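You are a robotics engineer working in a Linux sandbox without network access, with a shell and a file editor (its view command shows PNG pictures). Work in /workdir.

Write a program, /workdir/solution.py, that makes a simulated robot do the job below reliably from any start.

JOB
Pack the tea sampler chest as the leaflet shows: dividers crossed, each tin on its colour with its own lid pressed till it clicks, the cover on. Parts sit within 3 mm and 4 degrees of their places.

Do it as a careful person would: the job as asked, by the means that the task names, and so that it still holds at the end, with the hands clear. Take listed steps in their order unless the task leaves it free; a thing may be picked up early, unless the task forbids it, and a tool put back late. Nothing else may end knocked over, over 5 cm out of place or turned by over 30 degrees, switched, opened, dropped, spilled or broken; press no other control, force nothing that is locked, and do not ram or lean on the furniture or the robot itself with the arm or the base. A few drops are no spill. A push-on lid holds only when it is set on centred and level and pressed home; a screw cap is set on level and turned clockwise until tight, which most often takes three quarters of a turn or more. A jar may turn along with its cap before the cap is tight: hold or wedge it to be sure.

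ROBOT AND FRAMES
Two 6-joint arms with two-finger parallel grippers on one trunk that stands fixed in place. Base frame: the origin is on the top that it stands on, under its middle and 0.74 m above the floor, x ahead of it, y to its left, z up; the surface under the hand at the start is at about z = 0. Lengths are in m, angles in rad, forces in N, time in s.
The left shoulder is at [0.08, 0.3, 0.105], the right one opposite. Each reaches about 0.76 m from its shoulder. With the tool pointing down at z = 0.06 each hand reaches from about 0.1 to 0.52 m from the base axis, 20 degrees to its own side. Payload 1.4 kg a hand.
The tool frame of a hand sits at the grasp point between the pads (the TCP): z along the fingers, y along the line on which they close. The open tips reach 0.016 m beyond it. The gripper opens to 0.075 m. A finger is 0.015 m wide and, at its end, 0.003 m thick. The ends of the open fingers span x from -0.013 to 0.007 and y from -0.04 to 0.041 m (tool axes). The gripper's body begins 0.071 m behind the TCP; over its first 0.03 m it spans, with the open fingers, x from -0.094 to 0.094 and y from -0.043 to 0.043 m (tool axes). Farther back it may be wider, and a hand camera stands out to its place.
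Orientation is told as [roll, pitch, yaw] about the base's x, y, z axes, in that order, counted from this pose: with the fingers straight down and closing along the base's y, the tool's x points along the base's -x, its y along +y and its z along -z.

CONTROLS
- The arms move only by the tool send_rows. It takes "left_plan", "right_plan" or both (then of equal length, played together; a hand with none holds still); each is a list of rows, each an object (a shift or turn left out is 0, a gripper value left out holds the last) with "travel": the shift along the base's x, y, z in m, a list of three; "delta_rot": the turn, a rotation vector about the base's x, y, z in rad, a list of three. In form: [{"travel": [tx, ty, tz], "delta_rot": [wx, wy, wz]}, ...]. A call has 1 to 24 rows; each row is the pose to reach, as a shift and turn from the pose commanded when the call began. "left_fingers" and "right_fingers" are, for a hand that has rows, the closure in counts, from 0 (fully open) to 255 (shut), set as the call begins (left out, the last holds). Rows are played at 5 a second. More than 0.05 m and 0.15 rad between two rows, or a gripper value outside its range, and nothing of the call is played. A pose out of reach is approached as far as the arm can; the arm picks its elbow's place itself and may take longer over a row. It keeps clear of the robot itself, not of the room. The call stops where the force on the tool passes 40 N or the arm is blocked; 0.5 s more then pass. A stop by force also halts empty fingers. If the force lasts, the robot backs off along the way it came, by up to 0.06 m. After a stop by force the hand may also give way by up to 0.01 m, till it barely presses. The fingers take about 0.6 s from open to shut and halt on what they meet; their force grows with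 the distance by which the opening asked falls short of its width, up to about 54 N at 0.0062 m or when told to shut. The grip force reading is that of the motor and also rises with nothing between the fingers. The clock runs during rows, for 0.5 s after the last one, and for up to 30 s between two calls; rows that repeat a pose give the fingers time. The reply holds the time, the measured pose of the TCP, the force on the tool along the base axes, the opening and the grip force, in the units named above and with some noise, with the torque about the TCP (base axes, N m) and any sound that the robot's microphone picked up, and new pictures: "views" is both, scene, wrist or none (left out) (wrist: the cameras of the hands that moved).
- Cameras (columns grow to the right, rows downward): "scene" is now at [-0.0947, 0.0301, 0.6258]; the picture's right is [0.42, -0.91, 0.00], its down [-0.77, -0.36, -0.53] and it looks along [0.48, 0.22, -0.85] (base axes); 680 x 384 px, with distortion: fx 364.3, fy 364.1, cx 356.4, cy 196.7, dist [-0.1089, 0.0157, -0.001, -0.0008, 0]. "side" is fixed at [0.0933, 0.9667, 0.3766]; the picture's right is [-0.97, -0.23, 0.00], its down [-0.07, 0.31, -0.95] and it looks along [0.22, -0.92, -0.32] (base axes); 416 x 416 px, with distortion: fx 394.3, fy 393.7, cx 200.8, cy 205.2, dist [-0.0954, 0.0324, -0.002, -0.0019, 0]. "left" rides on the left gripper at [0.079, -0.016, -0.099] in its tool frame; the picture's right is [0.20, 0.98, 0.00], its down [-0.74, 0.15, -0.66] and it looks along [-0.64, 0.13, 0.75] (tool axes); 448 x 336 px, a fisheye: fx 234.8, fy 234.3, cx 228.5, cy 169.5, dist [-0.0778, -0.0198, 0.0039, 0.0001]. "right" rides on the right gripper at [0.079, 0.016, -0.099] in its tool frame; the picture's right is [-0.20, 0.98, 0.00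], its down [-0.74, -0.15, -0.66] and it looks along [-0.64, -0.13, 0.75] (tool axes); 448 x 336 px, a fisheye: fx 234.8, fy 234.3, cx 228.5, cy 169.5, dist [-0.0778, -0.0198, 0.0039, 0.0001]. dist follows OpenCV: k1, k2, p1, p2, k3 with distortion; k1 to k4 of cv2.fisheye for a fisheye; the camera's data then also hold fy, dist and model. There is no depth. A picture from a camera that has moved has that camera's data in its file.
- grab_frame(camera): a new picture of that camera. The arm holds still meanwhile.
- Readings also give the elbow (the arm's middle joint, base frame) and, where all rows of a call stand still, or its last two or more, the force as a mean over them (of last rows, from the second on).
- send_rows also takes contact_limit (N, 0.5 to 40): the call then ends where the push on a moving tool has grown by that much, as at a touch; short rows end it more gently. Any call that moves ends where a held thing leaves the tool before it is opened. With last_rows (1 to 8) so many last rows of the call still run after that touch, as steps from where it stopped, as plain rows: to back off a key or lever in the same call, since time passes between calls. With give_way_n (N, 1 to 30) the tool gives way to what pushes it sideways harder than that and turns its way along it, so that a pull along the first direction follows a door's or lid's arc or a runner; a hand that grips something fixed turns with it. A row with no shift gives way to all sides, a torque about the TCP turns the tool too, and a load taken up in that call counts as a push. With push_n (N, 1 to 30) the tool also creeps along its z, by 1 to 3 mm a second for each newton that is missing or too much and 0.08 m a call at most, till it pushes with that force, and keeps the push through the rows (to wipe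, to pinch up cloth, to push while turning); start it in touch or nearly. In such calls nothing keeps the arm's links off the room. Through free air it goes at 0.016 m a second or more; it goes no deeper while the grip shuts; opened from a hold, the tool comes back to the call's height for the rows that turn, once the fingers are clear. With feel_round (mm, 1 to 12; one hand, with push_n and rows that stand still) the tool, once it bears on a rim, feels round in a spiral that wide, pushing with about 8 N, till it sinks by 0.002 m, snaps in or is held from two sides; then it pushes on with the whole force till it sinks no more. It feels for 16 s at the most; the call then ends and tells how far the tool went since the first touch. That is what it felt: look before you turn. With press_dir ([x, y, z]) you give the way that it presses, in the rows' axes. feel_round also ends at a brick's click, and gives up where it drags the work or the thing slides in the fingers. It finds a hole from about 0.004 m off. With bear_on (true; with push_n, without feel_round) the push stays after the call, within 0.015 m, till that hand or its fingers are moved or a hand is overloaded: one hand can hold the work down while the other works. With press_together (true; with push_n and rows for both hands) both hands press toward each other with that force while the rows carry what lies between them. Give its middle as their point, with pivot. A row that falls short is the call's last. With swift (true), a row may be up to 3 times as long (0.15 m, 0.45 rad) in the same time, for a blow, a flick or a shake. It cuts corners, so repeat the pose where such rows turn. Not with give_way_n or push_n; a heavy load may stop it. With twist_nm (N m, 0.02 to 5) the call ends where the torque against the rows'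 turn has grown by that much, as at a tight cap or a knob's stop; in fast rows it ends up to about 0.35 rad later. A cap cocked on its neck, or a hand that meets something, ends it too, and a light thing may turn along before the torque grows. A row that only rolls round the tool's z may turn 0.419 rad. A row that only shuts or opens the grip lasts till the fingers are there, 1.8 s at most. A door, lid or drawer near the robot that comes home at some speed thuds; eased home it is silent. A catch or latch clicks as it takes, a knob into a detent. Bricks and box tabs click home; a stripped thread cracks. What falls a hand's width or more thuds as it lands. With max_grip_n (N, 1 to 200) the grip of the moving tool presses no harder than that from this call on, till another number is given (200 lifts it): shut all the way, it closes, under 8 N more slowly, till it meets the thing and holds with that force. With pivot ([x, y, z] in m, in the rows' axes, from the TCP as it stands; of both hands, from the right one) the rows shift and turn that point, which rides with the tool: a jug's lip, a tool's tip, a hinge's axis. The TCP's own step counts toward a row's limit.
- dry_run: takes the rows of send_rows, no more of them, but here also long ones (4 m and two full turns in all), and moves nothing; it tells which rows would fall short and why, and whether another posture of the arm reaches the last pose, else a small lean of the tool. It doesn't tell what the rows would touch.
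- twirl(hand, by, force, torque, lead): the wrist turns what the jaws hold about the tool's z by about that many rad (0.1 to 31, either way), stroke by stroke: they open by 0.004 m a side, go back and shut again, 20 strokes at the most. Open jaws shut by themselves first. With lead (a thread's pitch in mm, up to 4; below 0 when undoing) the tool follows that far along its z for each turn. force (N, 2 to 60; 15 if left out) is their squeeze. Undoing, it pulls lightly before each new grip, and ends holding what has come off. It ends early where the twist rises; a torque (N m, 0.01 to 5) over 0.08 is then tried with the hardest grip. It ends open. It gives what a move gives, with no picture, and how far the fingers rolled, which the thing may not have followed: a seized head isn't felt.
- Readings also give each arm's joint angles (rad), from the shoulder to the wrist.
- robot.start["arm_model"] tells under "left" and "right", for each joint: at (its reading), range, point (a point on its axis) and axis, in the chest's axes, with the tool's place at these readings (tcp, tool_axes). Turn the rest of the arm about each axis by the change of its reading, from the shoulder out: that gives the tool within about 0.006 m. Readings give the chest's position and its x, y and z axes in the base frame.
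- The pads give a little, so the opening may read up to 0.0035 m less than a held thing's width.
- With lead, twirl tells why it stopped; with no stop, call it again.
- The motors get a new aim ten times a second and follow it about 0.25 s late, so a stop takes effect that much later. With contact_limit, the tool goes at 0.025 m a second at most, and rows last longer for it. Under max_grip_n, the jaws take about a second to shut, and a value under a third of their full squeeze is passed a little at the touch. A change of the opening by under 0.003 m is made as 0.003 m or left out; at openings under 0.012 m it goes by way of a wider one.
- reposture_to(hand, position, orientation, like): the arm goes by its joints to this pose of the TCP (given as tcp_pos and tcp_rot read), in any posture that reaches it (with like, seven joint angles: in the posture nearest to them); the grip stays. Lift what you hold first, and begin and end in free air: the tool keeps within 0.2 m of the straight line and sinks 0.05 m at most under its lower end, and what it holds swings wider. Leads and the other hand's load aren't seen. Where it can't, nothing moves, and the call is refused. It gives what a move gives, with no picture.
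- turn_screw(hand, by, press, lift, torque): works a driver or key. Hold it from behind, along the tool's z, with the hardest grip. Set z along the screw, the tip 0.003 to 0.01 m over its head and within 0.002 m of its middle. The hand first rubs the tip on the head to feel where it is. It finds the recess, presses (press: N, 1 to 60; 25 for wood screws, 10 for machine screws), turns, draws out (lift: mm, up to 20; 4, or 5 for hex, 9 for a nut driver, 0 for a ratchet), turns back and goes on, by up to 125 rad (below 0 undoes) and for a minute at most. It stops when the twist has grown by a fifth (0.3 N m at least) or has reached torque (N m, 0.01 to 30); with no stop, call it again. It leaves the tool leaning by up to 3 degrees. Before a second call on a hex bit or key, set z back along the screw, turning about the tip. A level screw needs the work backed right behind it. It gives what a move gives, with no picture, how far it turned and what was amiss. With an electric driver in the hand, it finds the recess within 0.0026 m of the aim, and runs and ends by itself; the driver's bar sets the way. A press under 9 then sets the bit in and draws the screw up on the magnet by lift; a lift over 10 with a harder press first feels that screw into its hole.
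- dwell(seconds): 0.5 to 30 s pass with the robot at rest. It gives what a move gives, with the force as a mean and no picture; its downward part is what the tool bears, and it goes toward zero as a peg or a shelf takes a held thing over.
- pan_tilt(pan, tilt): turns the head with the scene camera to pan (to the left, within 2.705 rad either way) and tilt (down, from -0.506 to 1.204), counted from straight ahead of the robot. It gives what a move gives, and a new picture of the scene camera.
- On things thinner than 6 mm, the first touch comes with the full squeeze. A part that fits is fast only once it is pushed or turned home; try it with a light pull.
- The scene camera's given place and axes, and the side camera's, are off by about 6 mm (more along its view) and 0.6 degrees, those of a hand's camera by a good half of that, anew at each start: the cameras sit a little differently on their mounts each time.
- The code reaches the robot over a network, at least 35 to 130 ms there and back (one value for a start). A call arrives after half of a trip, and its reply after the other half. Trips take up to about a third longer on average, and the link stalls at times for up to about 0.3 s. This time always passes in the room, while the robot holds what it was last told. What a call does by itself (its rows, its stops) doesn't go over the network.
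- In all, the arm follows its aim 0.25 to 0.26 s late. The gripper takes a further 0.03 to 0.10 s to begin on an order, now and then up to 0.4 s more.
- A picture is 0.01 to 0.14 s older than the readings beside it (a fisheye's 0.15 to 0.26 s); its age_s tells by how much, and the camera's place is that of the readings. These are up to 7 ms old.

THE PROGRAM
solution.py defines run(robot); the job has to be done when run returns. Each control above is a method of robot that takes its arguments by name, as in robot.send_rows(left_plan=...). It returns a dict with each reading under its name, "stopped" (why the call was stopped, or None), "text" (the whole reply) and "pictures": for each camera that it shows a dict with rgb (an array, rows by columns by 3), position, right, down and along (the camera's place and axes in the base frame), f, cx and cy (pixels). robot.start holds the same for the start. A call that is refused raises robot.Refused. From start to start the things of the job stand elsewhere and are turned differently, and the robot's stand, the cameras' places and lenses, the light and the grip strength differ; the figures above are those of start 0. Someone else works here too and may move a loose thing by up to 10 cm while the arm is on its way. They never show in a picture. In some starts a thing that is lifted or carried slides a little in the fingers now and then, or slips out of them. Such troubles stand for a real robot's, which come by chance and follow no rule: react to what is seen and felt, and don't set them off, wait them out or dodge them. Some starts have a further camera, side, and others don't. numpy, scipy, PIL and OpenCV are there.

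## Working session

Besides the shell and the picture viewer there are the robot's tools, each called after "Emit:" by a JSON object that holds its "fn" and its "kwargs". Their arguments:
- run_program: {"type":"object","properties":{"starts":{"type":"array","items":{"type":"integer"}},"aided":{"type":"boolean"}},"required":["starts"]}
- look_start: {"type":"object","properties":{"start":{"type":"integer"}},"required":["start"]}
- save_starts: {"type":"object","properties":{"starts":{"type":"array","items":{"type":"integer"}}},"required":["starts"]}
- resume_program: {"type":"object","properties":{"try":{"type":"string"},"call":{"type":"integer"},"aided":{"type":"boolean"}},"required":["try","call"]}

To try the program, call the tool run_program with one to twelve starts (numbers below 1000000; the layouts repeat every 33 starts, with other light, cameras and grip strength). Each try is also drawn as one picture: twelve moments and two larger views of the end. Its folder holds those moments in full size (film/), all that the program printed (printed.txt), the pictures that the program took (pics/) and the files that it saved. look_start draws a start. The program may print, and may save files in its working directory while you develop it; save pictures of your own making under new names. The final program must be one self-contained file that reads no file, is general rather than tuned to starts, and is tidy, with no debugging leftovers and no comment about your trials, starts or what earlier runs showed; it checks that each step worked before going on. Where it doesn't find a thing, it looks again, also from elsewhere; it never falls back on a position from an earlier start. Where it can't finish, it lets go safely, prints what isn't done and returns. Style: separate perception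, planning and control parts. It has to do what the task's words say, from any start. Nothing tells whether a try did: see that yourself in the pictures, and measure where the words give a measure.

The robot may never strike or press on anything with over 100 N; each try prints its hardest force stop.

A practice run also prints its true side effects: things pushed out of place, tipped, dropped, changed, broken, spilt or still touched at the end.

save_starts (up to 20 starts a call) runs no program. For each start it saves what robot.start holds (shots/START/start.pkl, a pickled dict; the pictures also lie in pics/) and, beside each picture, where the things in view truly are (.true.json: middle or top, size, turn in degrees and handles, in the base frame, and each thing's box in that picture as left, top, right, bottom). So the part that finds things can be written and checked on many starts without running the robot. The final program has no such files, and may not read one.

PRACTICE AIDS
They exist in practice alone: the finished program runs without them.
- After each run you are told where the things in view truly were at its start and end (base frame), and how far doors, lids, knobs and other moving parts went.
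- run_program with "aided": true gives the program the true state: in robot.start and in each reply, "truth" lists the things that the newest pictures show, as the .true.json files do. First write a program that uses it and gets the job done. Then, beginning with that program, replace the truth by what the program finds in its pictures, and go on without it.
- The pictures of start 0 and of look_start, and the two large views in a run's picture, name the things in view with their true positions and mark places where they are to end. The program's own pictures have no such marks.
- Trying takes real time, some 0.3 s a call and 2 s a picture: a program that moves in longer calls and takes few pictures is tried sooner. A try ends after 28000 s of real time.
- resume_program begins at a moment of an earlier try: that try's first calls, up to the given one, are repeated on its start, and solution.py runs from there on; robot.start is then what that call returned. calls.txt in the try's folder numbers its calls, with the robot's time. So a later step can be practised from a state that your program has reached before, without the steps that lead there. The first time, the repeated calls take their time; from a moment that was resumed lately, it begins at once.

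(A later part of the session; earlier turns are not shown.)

```bash
cd /workdir; cat src/d_world.py src/f_control.py
```

```text
# ======================================================================================
# Perception: the state of the robot and the things
# ======================================================================================

class Limb:
    """One arm as a chain of nodes. Each joint has an unknown zero, which the pictures correct,
    and those that bear no weight have some play, which trails the way that they last moved."""

    PLAY = np.array([2.9, 0, 0, 0, 1.5, 1.5]) * 1e-3

    def __init__(self, side, belief):
        self.side, self.belief, self.kinematics = side, belief, Kinematics(side)
        self.zeros, self.links, parent = [], [], None
        for offset, axis, solids in zip(self.kinematics.links, Kinematics.AXES, link_solids()):
            self.zeros.append(Body("zero", (), offset, parent))
            parent = Body("link", solids, None, self.zeros[-1])
            self.links.append(parent)
            belief.reset(self.zeros[-1], 0.025 * np.eye(6)[3 + axis])
        mount = camera_mount(side)
        self.tool = Body("palm", palm_solids(mount), self.kinematics.flange, parent)
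        self.fingers = [Body("finger", finger_solids(sign), None, self.tool) for sign in (1, -1)]
        seat = Body("seat", (), shift(*mount[:3, 3]), self.tool)
        self.camera = Body("camera", (), rigid(mount[:3, :3]), seat)
        belief.reset(seat, loose(3, 3, 3, 0.35, 0.35, 0.35))
        self.read, self.command, self.slack, self.width = None, None, np.zeros(6), OPEN_WIDTH

    def follow(self, reading):
        """Takes over a reading; the farther the arm has moved, the less certain its zeros are."""
        self.read_pose = rigid(Rotation.from_euler("xyz", reading[self.side + "_tcp_rot"]).as_matrix(),
                               reading[self.side + "_tcp_pos"]) @ TOOL_DOWN
        joints, sign = reading[self.side + "_joint angles"], SIDES[self.side]
        angles = np.array([-sign * joints[0], joints[1], joints[3] - np.pi / 2, joints[4] - np.pi / 2,
                           sign * (joints[5] - np.pi / 2), sign * joints[6]])
        solved = self.kinematics.solve(self.read_pose)
        if solved is not None and np.abs(solved - angles).max() < 0.01:
            angles = solved
        if self.read is None:
            self.read = self.command = angles
        slack = np.clip(self.slack - (angles - self.read), -self.PLAY, self.PLAY)
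        doubts = 0.25 * np.abs(slack - self.slack) + min(0.004, 0.012 * norm(angles - self.read))
        self.read, self.slack, self.width = angles, slack, reading[self.side + "_width"]
        for zero, link, axis, angle, doubt in zip(self.zeros, self.links, Kinematics.AXES, angles + slack, doubts):
            link.pose = turn(axis, angle)
            self.belief.blur(zero, np.full(6, doubt))
        for finger, sign in zip(self.fingers, (1, -1)):
            finger.pose = shift(0, sign * self.width / 2)

    def offsets(self):
        return np.array([rotvec(zero.pose)[axis] for zero, axis in zip(self.zeros, Kinematics.AXES)])

    def angles(self):
        """The best estimate of the true joint angles."""
        return self.read + self.slack + self.offsets()

    def rests(self):
        return np.abs(self.angles() - REST[self.side]).max() < 0.1

    def bodies(self):
        return self.links[:4] + [self.tool] + self.fingers


@dataclass
class View:
    """A picture, the camera that took it, and how well each thing fitted."""
    picture: Picture
    camera: Body
    fits: dict = field(default_factory=dict)

    def confirms(self, thing):
        return self.fits.get(thing, Fit()).accepted

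    def doubts(self, thing):
        fit = self.fits.get(thing, Fit())
        return fit.expected >= 20 and not fit.accepted

    def refutes(self, thing):
        fit = self.fits.get(thing, Fit())
        return fit.expected >= 50 and fit.share < (0.35 if thing.parent is None else 0.2)


class World:
    """All that is believed about the robot and the things, and how pictures correct it."""

    def __init__(self, reading):
        self.belief = Belief()
        self.limbs = {side: Limb(side, self.belief) for side in SIDES}
        self.mast = Body("mast", mast_solids())
        self.head_camera = Body("head camera", (), None, Body("head"))
        self.belief.reset(self.head_camera, loose(6, 6, 10, 0.6, 0.6, 0.6))
        self.things = make_things()
        self.follow(reading)

    def follow(self, reading):
        for limb in self.limbs.values():
            limb.follow(reading)

    def known(self):
        return [thing for thing in self.things.values() if thing.known]

    def missing(self):
        return [thing for thing in self.things.values() if thing.parent is None and (thing.lost or not thing.known)]

    def misses(self, things):
        return any(thing.lost or not thing.known for thing in things)

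    def bodies(self):
        return self.known() + [self.mast] + [body for limb in self.limbs.values() for body in limb.bodies()]

    def held(self, side):
        return next((thing for thing in self.things.values() if thing.parent is self.limbs[side].tool), None)

    def load(self, thing):
        """The thing and all that rides on it."""
        return [other for other in self.things.values() if other.rides_on(thing)]

    def put(self, thing, parent, pose, spread):
        """Gives a thing a new parent and pose, with the uncertainty that its kind allows."""
        thing.parent, thing.pose, thing.known, thing.lost = parent, pose, True, False
        self.belief.reset(thing, spread * [1, 1, 1, 1, 1, thing.kind.period > 0])

    def grasp(self, thing, side, hold):
        """The fingers have closed on a thing, and have centred it between them."""
        tool = self.limbs[side].tool
        pose = inverse(tool.world()) @ thing.world()
        self.put(thing, tool, shift(y=-(pose @ hold)[1, 3]) @ pose, loose(1, 1, 0.7, 1, 1, 1))

    def release(self, thing, target):
        """A thing is let go at a target, on which it comes to rest level."""
        pose, support = inverse(target.world()) @ thing.world(), target.parent.parent
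        if thing.kind is DIVIDER:
            pose, spread = np.eye(4), loose(2, 0.4, 0, 1, 0, 0.4) * (support.kind is BLOCK)
        elif thing.kind is LID and support is not None:
            pose, spread = np.eye(4), loose(0, 0, 0.7, 0.5, 0.5)
            self.unsettle(support, loose(1, 1))
        else:
            pose, spread = upright(*pose[:2, 3], 0, yaw_of(pose)), loose(1, 1, 0, 0, 0, 1)
        self.put(thing, support, target.parent.pose @ target.pose @ pose, spread)

    def click(self, lid):
        """A lid has clicked home, and hides the steel of its tin."""
        label, neck, _ = lid.parent.solids
        lid.clicked, label.top, neck.material = True, lid.solids[0].material, lid.solids[0].material

    def lose(self, thing):
        """A thing has left its support or the hand, and has to be found again."""
        thing.attach(None)
        thing.known = False
        self.belief.reset(thing)

    def observe(self, name, shot):
        """Fits all that is known to a picture, the most telling things first."""
        view = View(Picture(shot), self.limbs[name].camera if name in SIDES else self.head_camera)
        bodies, eye = self.bodies(), view.picture.pose[:3, 3]
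        if name not in SIDES:
            self.head_camera.parent.pose = view.picture.pose
            self.belief.blur(self.head_camera, loose(0.5, 0.5, 0.5, 0.05, 0.05, 0.05))
        elif self.held(name) is None and self.limbs[name].width > 0.02:
            fit_edges(view.picture, view.camera, bodies, self.limbs[name].fingers, self.belief)
        lidded = [thing.parent for thing in self.known() if thing.kind is LID]
        things = [thing for thing in self.known() if thing in self.belief.poses() and thing not in lidded
                  and (thing.kind is not LEAFLET or name not in SIDES)]
        things.sort(key=lambda thing: norm(thing.world()[:3, 3] - eye) / thing.size)
        for thing in things:
            self.unsettle(thing, loose(0.3, 0.3, 0.1, 0.1, 0.1, 0.15))
            view.fits[thing] = fit_edges(view.picture, view.camera, bodies, [thing], self.belief, thing.kind.plain)
        for thing in things:
            if view.doubts(thing):
                self.refit(view, thing, loose(3, 3, 2, 2, 2, 2))
            thing.lost = view.refutes(thing) or (thing.lost and not view.confirms(thing))
        return view

    def unsettle(self, thing, spread):
        """Allows that a thing has shifted by so much; a lid on a tin shifts with the tin."""
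        on_tin = isinstance(thing.parent, Thing) and thing.parent.kind is TIN
        self.belief.blur(thing.parent if on_tin else thing, spread)

    def refit(self, view, thing, spread):
        """Fits a thing again that may have shifted by so much."""
        before = self.belief.covariance
        self.unsettle(thing, spread)
        view.fits[thing] = fit_edges(view.picture, view.camera, self.bodies(), [thing], self.belief)
        if not view.confirms(thing):
            self.belief.covariance = before
        return view.confirms(thing)

    def search(self, view, things):
        """Looks all over a picture for things that stand on the table."""
        table = TableMap(view.picture, view.camera) if things else None
        for thing in things:
            parts = self.load(thing)
            others = [body for body in self.bodies() if body not in parts]
            pose = self._identify(view, table, thing, parts, others)
            if pose is not None:
                self.put(thing, None, pose, loose(10, 10, 0, 0, 0, 4))
                for part in parts:
                    part.lost = False
                    if not part.known:
                        self.put(part, part.parent, part.pose, loose(2, 0.4, 0, 1, 0, 0.4))
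                view.fits[thing] = fit_edges(view.picture, view.camera, self.bodies(), parts, self.belief, 0.4)

    def _identify(self, view, table, thing, parts, others):
        """The candidate pose whose edges fit best, if any fits."""
        before, best, least = thing.pose, None, 0.0
        for score, pose in table.candidates(thing, parts, others)[:3]:
            for quarter in (0, 1) if thing.kind is COVER else (0,):
                thing.pose, trial = pose @ turn(2, quarter * np.pi / 2), Belief()
                scale = max(1.0, thing.size / 0.12)
                trial.reset(thing, loose(5 * scale, 5 * scale, 0, 0, 0, 6 * (thing.kind.period > 0)))
                fit = fit_edges(view.picture, view.camera, others + parts, parts, trial, 0.45)
                middle = carry(thing.pose, [thing.middle])
                free = all(other.gap(middle)[0] > 0.015 for other in others if other in self.things.values())
                merit = (score + 0.5) * fit.share * min(1.0, fit.found / 50)
                self.note = getattr(self, 'note', []) + [(thing.name, score, fit, merit, thing.pose, free)]  # DEV
                if fit.accepted and free and merit > max(least, 0.55):
                    best, least = thing.pose, merit
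        thing.pose = before
        return best


# ======================================================================================
# Control: moving the arms
# ======================================================================================

class Arm:
    """Moves one arm to true poses, allowing for the friction and the play in its joints."""

    LAG = np.array([5, 11, 8, 7, 6.5, 6]) * 1e-3
    STILL = np.array([1.3, 1, 1, 1, 4, 4]) * 1e-3
    LEARNING = np.array([0.15, 0.4, 0.4, 0.4, 0.25, 0.25])
    STIFFNESS = np.array([70.0, 70.0, 70.0, 8.0, 8.0, 8.0])

    def __init__(self, robot, world, side):
        self.robot, self.world, self.side, self.limb = robot, world, side, world.limbs[side]
        self.kinematics, self.sag, self.heard = self.limb.kinematics, np.zeros(6), ""

    def pose(self):
        return self.limb.tool.world()

    def relaxed(self):
        """The last command, but with the joints that bear no weight in the middle of their play."""
        return np.where(Limb.PLAY > 0, self.limb.read + self.limb.slack + self.sag, self.limb.command)

    def rows(self, commands):
        origin, rows, last = self.kinematics.forward(self.limb.command), [], np.zeros(3)
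        for command in commands:
            travel, twist = np.split(difference(self.kinematics.forward(command), origin), 2)
            last = min((twist, twist - 2 * np.pi * unit(twist)), key=lambda option: norm(option - last))
            rows.append({"travel": travel.tolist(), "delta_rot": last.tolist()})
        return {self.side + "_plan": rows}

    def send(self, commands, **options):
        """Plays joint commands as rows."""
        for first in range(0, len(commands), 24):
            part = commands[first:first + 24]
            try:
                reply = self.robot.send_rows(**self.rows(part), **options)
            except self.robot.Refused as refusal:
                raise Setback(f"a move was refused: {refusal}") from refusal
            self.limb.command, self.heard = part[-1], self.heard + str(reply.get("heard", ""))
            self.world.follow(reply)
            if reply["stopped"]:
                self.limb.command = self.limb.read
                raise Setback(reply["stopped"])
        return reply

    def commands(self, poses):
        """Joint commands that lead the tool through poses, and the way that each joint moves last."""
        angles, way, commands = self.limb.angles(), np.zeros(6), [self.relaxed()]
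        for pose in poses:
            target = self.kinematics.solve(pose)
            if target is None:
                raise Setback(f"a pose is out of the {self.side} arm's reach")
            moves = np.abs(target - angles) > self.STILL
            way, angles = np.where(moves, np.sign(target - angles), way), np.where(moves, target, angles)
            ahead = target - self.limb.offsets() + self.sag + way * (self.LAG + Limb.PLAY)
            commands.append(np.where(moves, ahead, commands[-1]))
        return commands[1:], way

    def reaches(self, poses):
        """Whether the robot would let the tool go through these poses."""
        commands = self.commands(poses)[0]
        reply = self.robot.dry_run(**self.rows(commands[::-1 - len(commands) // 24][::-1]))
        say('      dry', reply['text'][:150]) if self.side + " hand would fall short" in reply else None  # DEV
        return self.side + " hand would fall short" not in reply

    def follow(self, poses, free=True, **options):
        """Moves through poses; in free air it learns how far the joints sag."""
        commands, way = self.commands(poses)
        reply = self.send(commands + commands[-1:] * (1 + (len(commands) > 4)), **options)
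        if free:
            surprise = self.limb.command - self.limb.read - way * self.LAG - self.sag
            if np.abs(surprise).max() > 0.06:
                self.limb.command = self.limb.command - surprise
                raise Setback(f"the {self.side} arm fell short")
            self.sag += self.LEARNING * np.abs(way) * np.clip(surprise, -0.01, 0.01)
        return reply

    def line(self, goal, step=0.02, **options):
        return self.follow(straight(self.pose(), goal, step), **options)

    def eased(self, goal, point):
        """The goal, turned about a point of the tool so that the last two joints may stay as they are."""
        angles, target = self.limb.angles(), self.kinematics.solve(goal)
        if target is None:
            return goal
        target[4:] = np.where(np.abs(target - angles) < 0.008, angles, target)[4:]
        pose = self.kinematics.forward(target)
        return shift(*(carry(goal, point) - carry(pose, point))) @ pose

    def home(self, goal, point, tolerance, free=True):
        """Comes down on a goal again and again, until a point of the tool is close enough to it."""
        for attempt in range(12):
            miss = carry(goal, point) - carry(self.pose(), point)
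            say('    home', attempt, miss / MM)  # DEV
            if norm(miss * [1, 1, 0.3]) < tolerance * (1 + 0.1 * attempt):
                return
            low = self.eased(goal, point)
            above = raised(low, 4 * MM)
            self.follow(straight(self.pose(), above) + straight(above, low, 2.1 * MM), free)

    def wait(self, rows=1, **options):
        return self.send([self.relaxed()] * rows, **options)

    def fingers(self, width):
        """The option that sets the opening."""
        return {self.side + "_fingers": int(round(255 * (1 - width / OPEN_WIDTH)))}

    def grips(self, thing):
        return abs(self.limb.width + MM - thing.kind.grip_width) < min(2.5 * MM, thing.kind.grip_width / 2)

    def push(self, point, force):
        """Bears straight down with a point of the tool, by bending each joint's spring as far as
        that takes. Returns the force that is read."""
        lever = self.pose()[:3, :3] @ point
        load = np.array([0, 0, -force])
        torques = self.kinematics.jacobian(self.limb.angles()).T @ np.r_[load, np.cross(lever, load)]
        target = self.limb.read + self.sag + torques / self.STIFFNESS
        count = int(np.abs(target - self.limb.command).max() / 0.04) + 2
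        return self.send([*np.linspace(self.limb.command, target, count)[1:], target])[self.side + "_ft_force"][2]
```

```bash
cd /workdir; cat src/e_planning.py; cat tools/build.py tools/devlog.py tools/ed.py
```

```text
# ======================================================================================
# Planning: seats, holds and routes
# ======================================================================================

PAD = shift(1.5 * MM, 0, 13 * MM)
TRAVEL_HEIGHT = 0.085


class Setback(Exception):
    """A step did not work out."""


def stance(position, heading, tilt, roll=0.0):
    """The tool's pose with its pads at a position and its fingers leaning toward a heading."""
    return upright(*position, heading) @ turn(0, roll) @ turn(1, -tilt) @ TOOL_DOWN @ inverse(PAD)


def packing_order(things):
    """The leaflet's steps: each thing with its seat."""
    chest = things["chest"]
    steps = [("dark divider", shift(z=FLOOR), chest), ("pale divider", upright(0, 0, FLOOR, np.pi / 2), chest)]
    steps += [(colour + " tin", shift(*np.array(SPOTS[colour]) * MM, FLOOR), chest) for colour in COLOURS]
    steps += [(colour + " lid", shift(z=LID_SEAT), things[colour + " tin"]) for colour in COLOURS]
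    steps += [("cover", shift(z=LEDGE), chest)]
    return [(things[name], Body("seat", (), pose, parent)) for name, pose, parent in steps]


def open_width(thing):
    """The opening with which the fingers come down round a thing."""
    packed = thing.parent is not None and thing.kind is not DIVIDER
    return release_width(thing) if packed else min(thing.kind.grip_width + 22 * MM, OPEN_WIDTH)


def release_width(thing):
    return thing.kind.grip_width + 11 * MM


def carrying(thing, target, height):
    """The tool's pose that holds the thing in its hand at a height over a target."""
    return raised(target.world() @ inverse(thing.pose), height)


def offset(thing, target):
    """How far a thing is from a target, along the base's axes."""
    return difference(thing.world(), target.world())


def straight(start, goal, step=0.02):
    """Poses along a straight line, without the start."""
    change = difference(goal, start)
    count = int(max(norm(change[:3]) / step, norm(change[3:]) / 0.1)) + 1
    return [displaced(start, change * (index + 1) / count) for index in range(count)]


@dataclass(order=True)
class Station:
    """The tool's pose in which a thing is taken or left, and how far it can rise from there."""
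    cost: float = np.inf
    rise: float = 0.0
    turn: float = 0.0


@dataclass
class Plan:
    """Which arm takes a thing, and how: the hold is the tool's pose in the thing's frame."""
    cost: float = np.inf
    side: str = None
    hold: np.ndarray = None
    rise: float = 0.0


class Planner:
    """Chooses holds and routes that an arm reaches with room to spare while the other one rests."""

    TILTS = np.array([-20, -10, -5, 0, 5, 10, 20, 30, 40, 45, 50, 55]) * DEG
    # Where along a divider the pads may hold it, and what that costs.
    SLIDES = {-0.028: 0, -0.037: 0.8, -0.045: 1, -0.018: 2, -0.056: 4, 0.028: 1.5, 0.037: 2.5, 0.045: 3, 0.018: 3}
    # Between which distances from its base an arm may swing from one place to another.
    RINGS = ((0, 1), (0.22, 0.46), (0.27, 0.36), (0.16, 0.19))
    LEAST_ROOM, LEAST_GAP, GOOD_GAP, GOOD_COST = 0.06, 1 * MM, 12 * MM, 12.0

    def __init__(self, world):
        self.world, self.failures, self.surroundings = world, [], {}
        for side, other in zip(SIDES, reversed(SIDES)):
            limb = world.limbs[other]
            frames = limb.kinematics.frames(REST[other])
            self.surroundings[side] = [(world.mast, np.eye(4)), *zip(limb.links[:4], frames),
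                                       *((body, frames[-1]) for body in [limb.tool] + limb.fingers)]

    def avoid(self, side, pose):
        """Makes tool poses like this one, in which something went wrong, cost more."""
        self.failures.append((side, pose))

    def reluctance(self, side, pose):
        changes = [difference(pose, failed) for other, failed in self.failures if other == side]
        return sum(4 * max(0, 1 - norm(change[:3]) / 0.03) * max(0, 1 - norm(change[3:]) / 0.5) for change in changes)

    def room(self, side, pose):
        limb = self.world.limbs[side]
        angles = limb.kinematics.solve(pose)
        return limb.kinematics.room(None if angles is None else angles - limb.offsets())

    def gaps(self, side, pose, width, without=None, load=None):
        """For each obstacle, the room to spare round the hand at a pose and round its load."""
        limb = self.world.limbs[side]
        frames = limb.kinematics.frames(limb.kinematics.solve(pose))
        fine = [carry(pose @ shift(0, sign * width / 2), finger.points) for finger, sign in zip(limb.fingers, (1, -1))]
        if load is not None:
            fine.append(carry(pose @ load.pose, load.points))
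        groups = [np.vstack(fine), carry(pose, limb.tool.points),
                  np.vstack([carry(frames[index], limb.links[index].points) for index in (2, 3)])]
        points, group = np.vstack(groups), np.repeat(np.arange(3), [len(members) for members in groups])
        margin = np.array([0, 8, 15])[group] * MM
        gaps = [(thing.gap(points) - margin).min() for thing in self.world.known()
                if not thing.rides_on(without) and not thing.rides_on(load)]
        gaps += [body.gap(points, place).min() - 10 * MM for body, place in self.surroundings[side]]
        gaps += [limb.links[index].gap(points[group < 2], frames[index]).min() - 2 * MM for index in (0, 1)]
        return np.array(gaps + [(points[:, 2] - margin)[group > 0].min()])

    def station(self, side, thing, pose, hold, width):
        """The best of the turns in which a thing looks the same at a pose, for this hold."""
        full_rise, options = max(TRAVEL_HEIGHT - pose[2, 3], thing.kind.entry + 0.02), []
        for angle in np.arange(0, 2 * np.pi - 0.01, thing.kind.period or 15 * DEG):
            low = pose @ turn(2, angle) @ hold
            room = self.room(side, low)
            for shortfall in (0, 0.015, 0.03) if room > self.LEAST_ROOM else ():
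                least = min(room, self.room(side, raised(low, full_rise - shortfall)))
                if least > self.LEAST_ROOM:
                    roll, spin = self.world.limbs[side].kinematics.solve(low)[4:]
                    cost = (max(0, 0.3 - least) / 0.2) ** 2 + shortfall / 0.015 + (spin / 2) ** 2 + (roll / 0.7) ** 2
                    options.append(Station(cost + self.reluctance(side, low), full_rise - shortfall, angle))
                    break
        best = Station()
        for option in sorted(options):
            if option.cost < best.cost:
                low = pose @ turn(2, option.turn) @ hold
                gaps = np.minimum(self.gaps(side, low, width, thing), self.gaps(side, raised(low, option.rise), width, thing))
                if gaps.min() > self.LEAST_GAP:
                    option.cost += ((np.maximum(self.GOOD_GAP - gaps, 0) / (7 * MM)) ** 2).sum()
                    best = min(best, option)
        return best

    def holds(self, thing):
        """The ways to hold a thing, each with what it costs in itself."""
        headings = np.arange(0, np.pi - 0.01, 15 * DEG) if thing.kind is COVER else (0,)
        slides = self.SLIDES if thing.kind is DIVIDER else {0: 0}
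        for tilt, heading, slide in itertools.product(self.TILTS, headings, slides):
            yield (slides[slide] + ((tilt - 15 * DEG) / (15 * DEG)) ** 2,
                   stance((slide, 0, thing.kind.height - thing.kind.grip_depth), heading, tilt))

    def direct(self, thing, start, goal):
        """The best way for one arm to bring a thing from one pose to another."""
        best = Plan()
        for (cost, hold), side in itertools.product(sorted(self.holds(thing), key=lambda pair: pair[0]), SIDES):
            if cost < best.cost:
                taking = self.station(side, thing, start, hold, open_width(thing))
                if cost + taking.cost < best.cost:
                    total = cost + taking.cost + 0.3 * self.world.limbs[side].rests()
                    total += self.station(side, thing, goal, hold, release_width(thing)).cost
                    if total < best.cost:
                        best = Plan(total, side, turn(2, taking.turn) @ hold, taking.rise)
        return best

    def free_spots(self, thing):
        """Seats on the table between the arms where a thing can wait, the roomiest first."""
        grid = np.array(list(itertools.product(np.arange(0.14, 0.43, 0.02), np.arange(-0.24, 0.25, 0.02), [0.01])))
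        others = [other for other in self.world.known() if not other.rides_on(thing)] + [self.world.mast]
        reach = norm(thing.points[:, :2]).max()
        ring = np.array([[np.cos(angle), np.sin(angle), 0] for angle in np.arange(0, 2 * np.pi, 20 * DEG)])
        points = (grid[:, None] + np.vstack([ring * reach, ring * reach / 2])).reshape(-1, 3)
        spare = np.min([other.gap(points) for other in others], axis=0).reshape(len(grid), -1).min(1)
        merit = np.where(spare > 0.015, np.minimum(spare, 0.04) - 0.1 * norm(grid[:, :2] - [0.27, 0]), -np.inf)
        while np.isfinite(merit.max()):
            x, y, _ = grid[merit.argmax()]
            merit[norm(grid[:, :2] - [x, y]) < 0.05] = -np.inf
            yield Body("spot", (), upright(x, y, 0, yaw_of(thing.world())))

    def reachable(self, side, thing, seats):
        """The first seat at which an arm can leave the thing that it holds."""
        for seat in seats:
            if np.isfinite(self.station(side, thing, seat.world(), inverse(thing.pose), release_width(thing)).cost):
                return seat
        raise Setback("there is no place to leave it")

    def transfer(self, thing, seat):
        """How to take a thing, and where to bring it: to its seat, or to where the other arm gets it."""
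        best, target = self.direct(thing, thing.world(), seat.world()), seat
        cost = best.cost
        if cost > self.GOOD_COST and thing.kind is not DIVIDER:
            for spot in itertools.islice(self.free_spots(thing), 4):
                first = self.direct(thing, thing.world(), spot.world())
                second = self.direct(thing, spot.world(), seat.world()).cost if first.cost < cost else np.inf
                if first.cost + second + 3 < cost:
                    best, target, cost = first, spot, first.cost + second + 3
        return best, target

    def pressing(self, lid):
        """Which arm presses a lid, and how: with shut fingertips, best right under the wrist."""
        best, top = Plan(), carry(lid.world(), [0, 0, LID_HEIGHT + 3.5 * MM])
        for side, tilt in itertools.product(SIDES, np.arange(10, 51, 5) * DEG):
            x, y, _ = top - self.world.limbs[side].kinematics.base
            pose = stance(top, np.arctan2(y, x), tilt)
            cost = (tilt / (10 * DEG) - 1) ** 2 + 0.5 * self.world.limbs[side].rests() + self.reluctance(side, pose)
            if (cost < best.cost and min(self.room(side, pose), self.room(side, raised(pose, 0.025))) > 0.15
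                    and self.gaps(side, raised(pose, 0.01), 0.0).min() > self.LEAST_GAP):
                best = Plan(cost, side, inverse(lid.world()) @ pose, 0.025)
        return best

    def route(self, side, goal, width):
        """Poses from where the tool is to a goal, round the arm's base and over all things."""
        limb = self.world.limbs[side]
        load, base = self.world.held(side), limb.kinematics.base

        def coordinates(pose):
            frame = pose @ PAD @ TOOL_DOWN
            x, y, z = frame[:3, 3] - base
            heading, roll, pitch = Rotation.from_matrix(frame[:3, :3]).as_euler("ZXY")
            return np.array([np.hypot(x, y), np.arctan2(y, x), z, wrap(heading - np.arctan2(y, x)), -pitch, roll])

        def pose_at(radius, swing, z, heading, tilt, roll):
            return stance(base + [radius * np.cos(swing), radius * np.sin(swing), z], swing + heading, tilt, roll)

        ends = [coordinates(limb.tool.world()), coordinates(goal)]
        level = TRAVEL_HEIGHT + (load.kind.height - load.kind.grip_depth if load else 0.005)
        needed = min(self.GOOD_GAP, *(self.gaps(side, pose_at(*end), width, load=load).min() - MM for end in ends))
        best, best_gap = None, min(0, needed)
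        for (near, far), extra in itertools.product(self.RINGS, (0, 0.025, 0.05, -0.015)):
            vias = [np.r_[np.clip(end[0], near, far), end[1], max(end[2], level + extra), end[3:]] for end in ends]
            corners, poses = [ends[0], *vias, ends[1]], []
            for a, b in zip(corners, corners[1:]):
                change = (b - a) * [1, max(a[0], b[0]), 1, 1, 1, 1]
                count = int(max(norm(change[:3]) / 0.03, (norm(change[3:]) + abs(b - a)[1]) / 0.11) + 0.9)
                poses += [pose_at(*(a + (b - a) * (index + 1) / count)) for index in range(count)]
            poses.append(goal)
            if min(self.room(side, pose) for pose in poses) > 0.02:
                gap = min(self.gaps(side, pose, width, load=load).min() for pose in poses)
                if gap >= needed:
                    return poses
                if gap > best_gap:
                    best, best_gap = poses, gap
        return best


import glob,sys,re
def source(dev=True):
    s=''.join(open(f).read() for f in sorted(glob.glob('/workdir/src/[a-y]_*.py')))
    if not dev: s=''.join(l for l in s.splitlines(True) if '# DEV' not in l)
    return s.rstrip()+'\n'+('\n\n'+open('/workdir/tools/devlog.py').read() if dev else '')
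if __name__=='__main__':
    mode=sys.argv[1] if len(sys.argv)>1 else 'dev'
    if mode=='final': open('/workdir/solution.py','w').write(source(False))
    else: open('/workdir/solution.py','w').write(source()+''.join('\n\n'+open(f).read() for f in sys.argv[1:]))
import pickle, time, traceback
np.set_printoptions(precision=1, suppress=True, linewidth=170)
LOG = {'looks': [], 'calls': [], 'lines': []}
def say(*a):
    s = ' '.join(str(x) for x in a); LOG['lines'].append('[%d/%d] ' % (len(LOG['calls']), len(LOG['looks'])) + s)
def nodes_of(W):
    N = dict(W.things); N['hc'] = W.head_camera; N['head'] = W.head_camera.parent
    for h, l in W.limbs.items():
        for i in range(6): N[f'{h}z{i}'] = l.zeros[i]; N[f'{h}l{i}'] = l.links[i]
        N[h + 'tool'] = l.tool; N[h + 'seat'] = l.camera.parent; N[h + 'f0'], N[h + 'f1'] = l.fingers
    return N
def snapshot(W):
    N = nodes_of(W); name = {id(v): k for k, v in N.items()}
    return dict(nodes={k: (v.pose.copy(), name.get(id(v.parent)), {a: b for a, b in vars(v).items() if isinstance(b, (bool, int))}) for k, v in N.items()},
                co=[(name[id(n)], int(a)) for n, a in W.belief.coordinates], cov=W.belief.covariance.copy(),
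                limbs={h: (l.read, l.slack, l.width, l.command) for h, l in W.limbs.items()})
def restore(W, S):
    N = nodes_of(W)
    for k, (p, par, flags) in S['nodes'].items():
        N[k].pose = p; N[k].parent = N[par] if par else None; vars(N[k]).update(flags)
    for t in W.things.values():
        if t.clicked and t.parent is not None: W.click(t)
    W.belief.coordinates = [(N[n], a) for n, a in S['co']]; W.belief.covariance = S['cov']
    for h, l in W.limbs.items(): l.read, l.slack, l.width, l.command = (S["limbs"][h] + (S["limbs"][h][0],))[:4]
    return W
class Recorder:
    def __init__(s, robot): s.robot = robot; s.start = robot.start; s.Refused = robot.Refused; LOG['start'] = robot.start
    def __getattr__(s, name):
        def call(**kw):
            r = getattr(s.robot, name)(**kw); LOG['calls'].append((name, kw, r))
            extra = [l for l in r['text'].split('\n') if l and not l.startswith(('left_', 'right_', 'chest ', 'head pan', 't:', 'truth')) and 'joints allow' not in l]
            if extra and name != 'dry_run': say('      TEXT', ' | '.join(extra)[:400])
            return r
        return call
def short(n): return ''.join(w[0] for w in n.split()) if ' ' in n else n[:3]
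TN = {'sampler chest': 'chest', 'chest cover': 'cover', 'divider block': 'block'}
def true_name(n): return TN.get(n, n.replace(' tea tin', ' tin').replace(' tin lid', ' lid'))
def compare(W, name):
    r = LOG['calls'][-1][2] if LOG['calls'] else LOG['start']
    T = {true_name(t['name']): t for t in r.get('truth', [])} if isinstance(r.get('truth'), list) else {true_name(t['name']): t for t in (r.get('truth') or {}).get('things', [])}
    if not T or name == 'scene' and len(r['pictures']) > 1: return
    LOG.setdefault('T', {}).update(T)
    def err(n):
        t = W.things[n]; mid = {DIVIDER: .0165, TIN: .029, LID: .0075, COVER: .0345, CHEST: .021, BLOCK: .01}[t.kind]
        return (carry(t.world(), [0, 0, mid]) - LOG['T'][n]['centre']) / MM
    if 'chest' not in LOG['T'] or not W.things['chest'].known: return
    out = []
    for n in T:
        t = W.things.get(n)
        if t is None or not t.known or t.kind is LEAFLET: continue
        e = err(n) - err('chest') * (n != 'chest')
        if t.parent in [l.tool for l in W.limbs.values()] or norm(e) > 9 or T[n].get('tilt', 0) > 2:
            out.append('%s %s yaw %.0f tilt %.0f/%s' % (short(n), e, wrap(yaw_of(t.world()) - T[n]['yaw'] * DEG, t.kind.period) / DEG if t.kind.period else 0, lean_of(t.world()) / DEG, T[n].get('tilt')))
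    if out: say('      truth', ' | '.join(out))
def hook():
    plain = World.observe
    def observe(W, name, shot, *a, **k):
        before = snapshot(W); v = plain(W, name, shot, *a, **k)
        LOG['looks'].append((name, shot, before, len(LOG['calls']), snapshot(W)))
        say('      look', name, ' '.join('%s%s%d/%d' % (short(t.name), '=' if f.accepted else '!', f.found, f.expected) for t, f in v.fits.items() if f.expected))
        compare(W, name)
        return v
    World.observe = observe
    return plain
_run = run
def run(robot):
    plain = hook(); t0 = time.process_time()
    try: _run(Recorder(robot))
    except Exception: say(traceback.format_exc()); print(traceback.format_exc()[-600:])
    World.observe = plain
    open('notes.txt', 'w').write('\n'.join(LOG['lines']) + '\n'); pickle.dump(LOG, open('log.pkl', 'wb'))
    print('calls', len(LOG['calls']), 'looks', len(LOG['looks']), 'cpu %.0f' % (time.process_time() - t0), 't', LOG['calls'][-1][2].get('t'))
def sub(f,a,b):
    f='/workdir/src/'+{'a':'a_geometry','b':'b_models','c':'c_vision','d':'d_world','e':'e_planning','f':'f_control','g':'g_task'}[f]+'.py'
    s=open(f).read(); assert s.count(a)==1,(f,a,s.count(a)); open(f,'w').write(s.replace(a,b))
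def cut(f,a,b,new):
    f='/workdir/src/'+{'a':'a_geometry','b':'b_models','c':'c_vision','d':'d_world','e':'e_planning','f':'f_control','g':'g_task'}[f]+'.py'
    s=open(f).read(); assert s.count(a)==1,(f,a,s.count(a)); i=s.index(a); j=s.index(b,i+len(a)) if b else len(s); open(f,'w').write(s[:i]+new+s[j:])
```

```bash
cd /workdir; cat tools/dv.py; cat tmp/b1.py; cat tools/pair.py; cat tools/look.py; grep -v ' home \|lower' runs/020_start13/notes.txt | sed -n 1,70p | cut -c1-220
```

```text
import sys,os,pickle,json,glob,time
sys.path.insert(0,'/workdir/tools')
import build,types
sol=types.ModuleType('sol');sys.modules['sol']=sol;_src=build.source();open('/workdir/tools/sol.py','w').write(_src);exec(compile(_src,'/workdir/tools/sol.py','exec'),sol.__dict__)
from sol import *
from mont import mont
np.set_printoptions(precision=2,suppress=True,linewidth=170)
def loadshot(f):
    c=json.load(open(f[:-4]+'.json'));c['rgb']=cv2.imread(f)[:,:,::-1].copy();return c
def readpose(r,h): return rigid(Rotation.from_euler('xyz',r[h+'_tcp_rot']).as_matrix(),r[h+'_tcp_pos'])@TOOL_DOWN
def tw(v): return np.r_[v[:3]/MM,v[3:]/DEG]
def draw(pic,fits,s=3,box=None,gamma=.7,label=None):
    if not isinstance(fits,(list,tuple)): fits=[fits]
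    fits=[f.debug if hasattr(f,'debug') else f for f in fits if hasattr(f,'debug') or isinstance(f,tuple)]
    im=pic.rgb[:,:,::-1].astype('uint8');H,W=im.shape[:2]
    if box=='auto' and fits:
        U=np.vstack([f[0].pixels for f in fits]);box=[max(0,int(U[:,0].min())-8),max(0,int(U[:,1].min())-8),min(W,int(U[:,0].max())+9),min(H,int(U[:,1].max())+9)]
    x0,y0,x1,y1=box if box and box!='auto' else (0,0,W,H)
    z=(255*(cv2.resize(im[y0:y1,x0:x1],None,fx=s,fy=s,interpolation=cv2.INTER_CUBIC)/255.)**gamma).astype('uint8')
    for o,m,miss,w in fits:
        for p,k in zip(o.pixels,m):
            cv2.circle(z,(int(((p[0]-x0+.5)*s-.5)*16),int(((p[1]-y0+.5)*s-.5)*16)),13,(0,255,0) if k else (255,0,255),-1,cv2.LINE_AA,4)
    return cv2.rotate(z,cv2.ROTATE_180) if pic.fisheye else z
def truth(s):
    T={}
    for f in glob.glob(f'/workdir/shots/{s}/pics/*.true.json'):
        for t in json.load(open(f))['things']: T[t['name']]=t
    return T
def wire(im,pic,campose,bodies,s=1,col=(0,255,255)):
    for b in bodies:
        V=inverse(campose)@b.world()
        for so in b.solids:
            if isinstance(so,Hull): P=so.wire
            else:
                e=so.edged;so.edged=True;P=so.edges(inverse(V)[:3,3])[0];so.edged=e
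            P=carry(V,P);P=P[P[:,2]>.02]
            for p in pic.project(P): cv2.circle(im,(int((p[0]+.5)*s),int((p[1]+.5)*s)),0,col,-1)
    return im
import sys,os; os.environ['OMP_NUM_THREADS']=os.environ['OPENBLAS_NUM_THREADS']='1'; sys.path[:0]=['/workdir/tools']
from look import *
import multiprocessing as mp
B=pickle.load(open('/workdir/tmp/bench.pkl','rb'))
def one(i):
    run,k,st,(name,shot,before,call,after)=B[i];W=restore(World(st),before);v=W.observe(name,shot);rows=[];rng=np.random.default_rng(i)
    for t,f in v.fits.items():
        if f.expected<40 or t.kind is LEAFLET: continue
        where='table' if t.parent is None or t.parent.name=='block' else 'held' if t.parent.name=='palm' else 'chest'
        p=t.pose;cov=W.belief.covariance;orig=W.belief.poses();a=rng.uniform(0,6.3);r=rng.uniform(.012,.04)
        w=shift(r*np.cos(a),r*np.sin(a))@t.world();t.pose=w if t.parent is None else inverse(t.parent.world())@w
        g=fit_edges(v.picture,v.camera,W.bodies(),[t],W.belief,t.kind.plain)
        for n,q in orig.items(): n.pose=q
        t.pose=p;W.belief.covariance=cov
        rows.append((run,k,name=='scene',t.name if t.kind in(DIVIDER,CHEST,COVER,BLOCK) else t.name.split()[1],where,f.share,f.accepted,g.share if g.expected>=40 else np.nan,t.name))
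    return rows
if __name__=='__main__':
    R=sum(mp.Pool(2).map(one,range(len(B)),8),[]);pickle.dump(R,open('/workdir/tmp/b1.pkl','wb'))
    for key in sorted({r[2:5] for r in R}):
        S=[r for r in R if r[2:5]==key];a=np.array([r[5:8] for r in S],float)
        if len(S)>=8: print('%-5s %-12s %-5s n%4d true'%('scene' if key[0] else 'wrist',*key[1:],len(S)),np.percentile(a[:,0],[0,5,25,50]),'acc %.2f'%a[:,1].mean(),'false',np.nanpercentile(a[:,2],[50,90,100]))
# overlay + raw crops for given RUN:look:x0,y0,x1,y1
from look import *
ims=[];labs=[];S=float(os.environ.get('S',3))
for a in sys.argv[1:]:
    run,k,*b=a.split(':');L=load(run);W,v=redo(L,int(k))
    if b and b[0] in W.things:
        t=W.things[b[0]];c=v.picture.project(carry(inverse(v.camera.world()),carry(t.world(),t.middle)));h=int(b[1]) if len(b)>1 else 70
        H,Wd=v.picture.rgb.shape[:2];x=int(np.clip(c[0]-h,0,Wd-2*h));y=int(np.clip(c[1]-h,0,H-2*h));box=(x,y,x+2*h,y+2*h);s=S*70/h
    else: box=eval(b[0]) if b else None;s=S
    ims+=[draw(v.picture,list(v.fits.values()),s,box),draw(v.picture,[],s,box)];labs+=[a,'']
    print(a,' '.join('%s%s%d/%d'%(short(t.name),'=' if f.accepted else '!',f.found,f.expected) for t,f in v.fits.items() if f.expected))
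mont(ims,'/workdir/tmp/m.png',int(os.environ.get('C',4)),labels=labs)
import sys; sys.path[:0]=['/workdir/tools','/workdir/tmp']
from dv import *
def load(run):
    d=glob.glob(f'/workdir/runs/{run}*')[0];L=pickle.load(open(d+'/log.pkl','rb'));return L
def redo(L,k):
    name,shot,before,call,after=L['looks'][k-1];W=restore(World(L['start']),before);return W,W.observe(name,shot)
if __name__=='__main__':
    L=load(sys.argv[1]);ims=[];S=float(os.environ.get('S',1.5));box=eval(os.environ.get('BOX','None'))
    for k in map(int,sys.argv[2:]):
        W,v=redo(L,k);ims.append(draw(v.picture,[] if os.environ.get('RAW') else list(v.fits.values()),S,box if v.picture.fisheye else eval(os.environ.get('SBOX','(140,0,588,336)'))))
        print(k,' '.join('%s%s%d/%d'%(short(t.name),'=' if f.accepted else '!',f.found,f.expected) for t,f in v.fits.items() if f.expected))
    mont(ims,'/workdir/tmp/m.png',int(os.environ.get('C',3)),labels=sys.argv[2:])
[0/1]       look scene 
[5/2]       look scene che=581/611 cov=563/640 dd=70/111 blo=85/112 pd=86/94 rt=91/101 gt=104/115 yt=112/120 bt=124/125 rl=76/89 yl=90/91 gl=80/90 bl=88/93
[5/2]   survey []
[5/2] dark divider left 10 2.4 seat
[9/3]       look scene lea=119/120 che=581/611 cov=306/340 dd=64/96 blo=79/103 pd=42/59 rt=88/101 gt=103/115 yt=110/120 bt=124/125 rl=78/89 yl=90/91 gl=76/90 bl=89/93
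[9/4]       look left che=51/51 cov=595/725 dd=58/99 pd=50/57 blo=71/93
[12/5]       look left che=30/31 cov=433/477 dd!39/94 pd=50/57 blo=50/77
[14/6]       look left che=32/32 cov=384/436 dd!32/99 pd=45/53 blo=41/49
[14/6] SETBACK dark divider the fingers did not get round it
[21/7]       look scene lea=117/120 che=584/611 cov=557/640 dd=72/112 blo=92/113 pd=84/94 rt=89/101 gt=103/115 yt=114/120 bt=125/125 rl=79/89 yl=89/91 gl=77/90 bl=88/93
[21/7]   survey []
[21/7] dark divider left 10 2.4 seat
[25/8]       look scene lea=118/120 che=586/611 cov=305/337 dd=65/96 blo=84/105 pd=47/59 rt=88/101 gt=101/115 yt=111/120 bt=124/125 rl=77/89 yl=89/91 gl=78/90 bl=89/93
[25/9]       look left che=24/28 cov=567/711 dd=40/71 pd=54/59 blo=74/87
[28/10]       look left che=37/37 cov=439/493 dd=49/99 pd=53/57 blo=44/56
[30/11]       look left che=30/30 cov=384/438 dd!25/71 pd=45/51 blo=38/53
[30/11]   grip miss [-0.1  0.5  1.5  0.1 -0.4 -0.2]
[33/12]       look left che=26/28 dd=43/45 cov=557/684 pd=40/45 blo=94/141
[33/12]       truth dd [ 2.3  0.7 -0.8] yaw -0 tilt 1/1
[37/13]       look scene lea=81/84 che=517/540 cov=475/524 dd=28/57 blo=95/99 pd=84/94 rt=90/101 gt=101/115 yt=114/120 bt=123/125 rl=79/89 yl=89/91 gl=79/91 bl=90/93
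[37/14]       look left cov=107/165 che=450/499 dd=16/23 gt=92/128 yt=89/140 rl=56/84 rt=102/135 yl=26/35 gl=57/61
[37/14]       truth dd [ 0.3 -2.9 -4.5] yaw -1 tilt 1/0
[39/15]       look left cov=120/156 che=450/467 dd=23/25 gt=92/129 yt=121/137 rl=74/76 rt=107/135
[39/15]       truth dd [ 0.2 -3.9 -4.5] yaw -1 tilt 0/1
[42/16]       look left cov=126/158 che=434/461 dd=22/24 gt=101/130 yt=98/115 rl=71/74 rt=106/134
[42/16]       truth dd [ 0.2 -3.3 -4.9] yaw -0 tilt 0/1
[42/16]   aim [-0.  -0.3 37.3] [ 0.2 -0.2 37.6  0.2 -0.1  0.1]
[47/17]       look left cov=133/172 che=441/460 dd=13/24 gt=105/130 yt=117/129 rl=75/76 rt=104/136
[47/17]       truth dd [ 0.5 -2.9 -8.3] yaw -1 tilt 0/9
[59/18]       look left cov=126/153 che=427/460 dd=16/23 gt=109/129 yt=98/113 rl=71/74 rt=114/134
[59/18]       truth dd [ 0.5 -2.1 -8.4] yaw -0 tilt 0/10
[59/18]   aim [ 0.2 -0.5 36.4] [-0.4 -1.1 36.1 -0.  -0.2 -0.6]
[63/19]       look left cov=125/159 che=431/459 dd=15/24 gt=103/129 yt=100/115 rl=71/74 rt=118/134
[63/19]       truth dd [-0.1 -3.1 -8.5] yaw 0 tilt 0/10
[63/19]   aim [-0.2  0.2 38. ] [-0.1 -0.1 38.   0.  -0.  -0.4]
[68/20]       look left cov=141/180 che=438/459 dd=12/23 gt=103/130 yt=111/123 rl=71/74 rt=116/135
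[68/20]       truth dd [ 1.1 -2.4 -7.7] yaw -0 tilt 0/10
[76/21]       look left cov=142/168 che=430/460 dd=13/23 gt=107/130 yt=101/114 rl=70/73 rt=119/134
[76/21]       truth dd [-0.1 -2.3 -8.5] yaw -1 tilt 0/10
[76/21]   aim [ 0.4  0.4 37.4] [-0.   0.6 37.  -0.3  0.2 -0.2]
[81/22]       look left cov=121/158 che=458/473 dd=16/26 gt=108/129 yt=125/133 rl=73/77 rt=125/136
[81/22]       truth dd [ 0.3 -2.  -8.8] yaw -0 tilt 0/10
[85/23]       look left cov=119/160 che=424/461 dd=15/23 gt=103/129 yt=100/112 rl=69/74 rt=122/134
[85/23]       truth dd [ 0.6 -1.9 -8.9] yaw 0 tilt 0/9
[85/23]   aim [ 0.3 -0.1 35.8] [ 0.5  0.  35.6 -0.1  0.2  0.1]
[90/24]       look left cov=126/172 che=459/473 dd=14/23 gt=99/129 yt=106/122 rl=71/74 rt=124/136
[90/24]       truth dd [ 1.1 -2.  -8.3] yaw -0 tilt 0/9
[92/25]       look left cov=134/166 che=432/463 dd=16/23 gt=107/130 yt=98/114 rl=69/73 rt=121/134
[92/25]       truth dd [ 1.4 -3.1 -8. ] yaw -0 tilt 0/10
[92/25]   aim [ 0.4  0.  37.6] [ 0.4 -0.1 37.5 -0.3 -0.1 -0.2]
[97/26]       look left cov=126/169 che=441/464 dd=19/26 gt=108/129 yt=105/118 rl=73/76 rt=125/135
[97/26]       truth dd [ 0.5 -2.6 -8.1] yaw -0 tilt 0/9
[99/27]       look left cov=129/166 che=410/458 dd=13/23 gt=107/130 yt=98/108 rl=71/74 rt=121/134
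[99/27]       truth dd [ 1.  -2.9 -7.8] yaw 0 tilt 0/9
[99/27]   aim [-0.   0.1 36.1] [ 0.   0.  35.7 -0.1  0.1 -0.1]
[102/27] SETBACK dark divider it does not go in
[107/28]       look scene lea=118/122 che=556/611 cov=258/328 dd=34/51 blo=109/124 pd=40/56 rt=89/101 gt=101/115 yt=111/120 bt=124/125 rl=75/89 yl=90/91 gl=77/90 bl=89/93
[107/29]       look left che=49/49 dd=19/35 cov=558/718 pd=53/58 blo=81/107
[107/29]       truth dd [ 0.6  2.8 -5.5] yaw 0 tilt 0/9
[109/30]       look left che=47/48 dd=20/31 cov=455/566 pd=54/58 blo=60/70
[109/30]       truth dd [ 0.2  2.  -6. ] yaw -0 tilt 0/9
[113/31]       look left che=45/46 cov=449/526 dd=22/32 pd=54/58 blo=57/69
[113/31]       truth dd [ 0.1  2.5 -6.3] yaw -0 tilt 0/9
[113/31]   aim [-0.5  0.3 37.3] [-0.7  0.1 36.2  0.3  0.2 -0.1]
[117/32]       look left che=47/48 cov=447/522 dd=19/32 pd=54/58 blo=58/69
[117/32]       truth dd [-0.4  2.4 -6.3] yaw 0 tilt 1/9
[117/32]   aim [-0.1  0.4 35.5] [-0.4  0.  35.2  0.4  0.4 -0. ]
[122/33]       look left che=46/46 dd=21/32 cov=474/586 pd=54/58 blo=57/68
[122/33]       truth dd [ 0.4  1.6 -5.5] yaw -1 tilt 1/9
[126/34]       look left che=49/50 cov=447/535 dd=18/32 pd=55/58 blo=55/67
```

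```bash
cd /workdir/tools; S=1.6 C=4 python3 pair.py "020_start13:12" "020_start13:14" "020_start13:16" "020_start13:17"
```

```text
020_start13:12 che=26/28 dd=40/44 cov=557/684 pd=40/45 blo=92/139
020_start13:14 cov=104/165 che=449/500 dd=22/23 gt=92/128 yt=89/140 rl=56/84 rt=102/135 yl=25/34 gl=57/61
020_start13:16 cov=126/158 che=434/461 dd=21/24 gt=100/130 yt=98/115 rl=71/74 rt=106/134
020_start13:17 cov=133/172 che=441/460 dd=13/25 gt=105/130 yt=117/129 rl=75/76 rt=104/136
```

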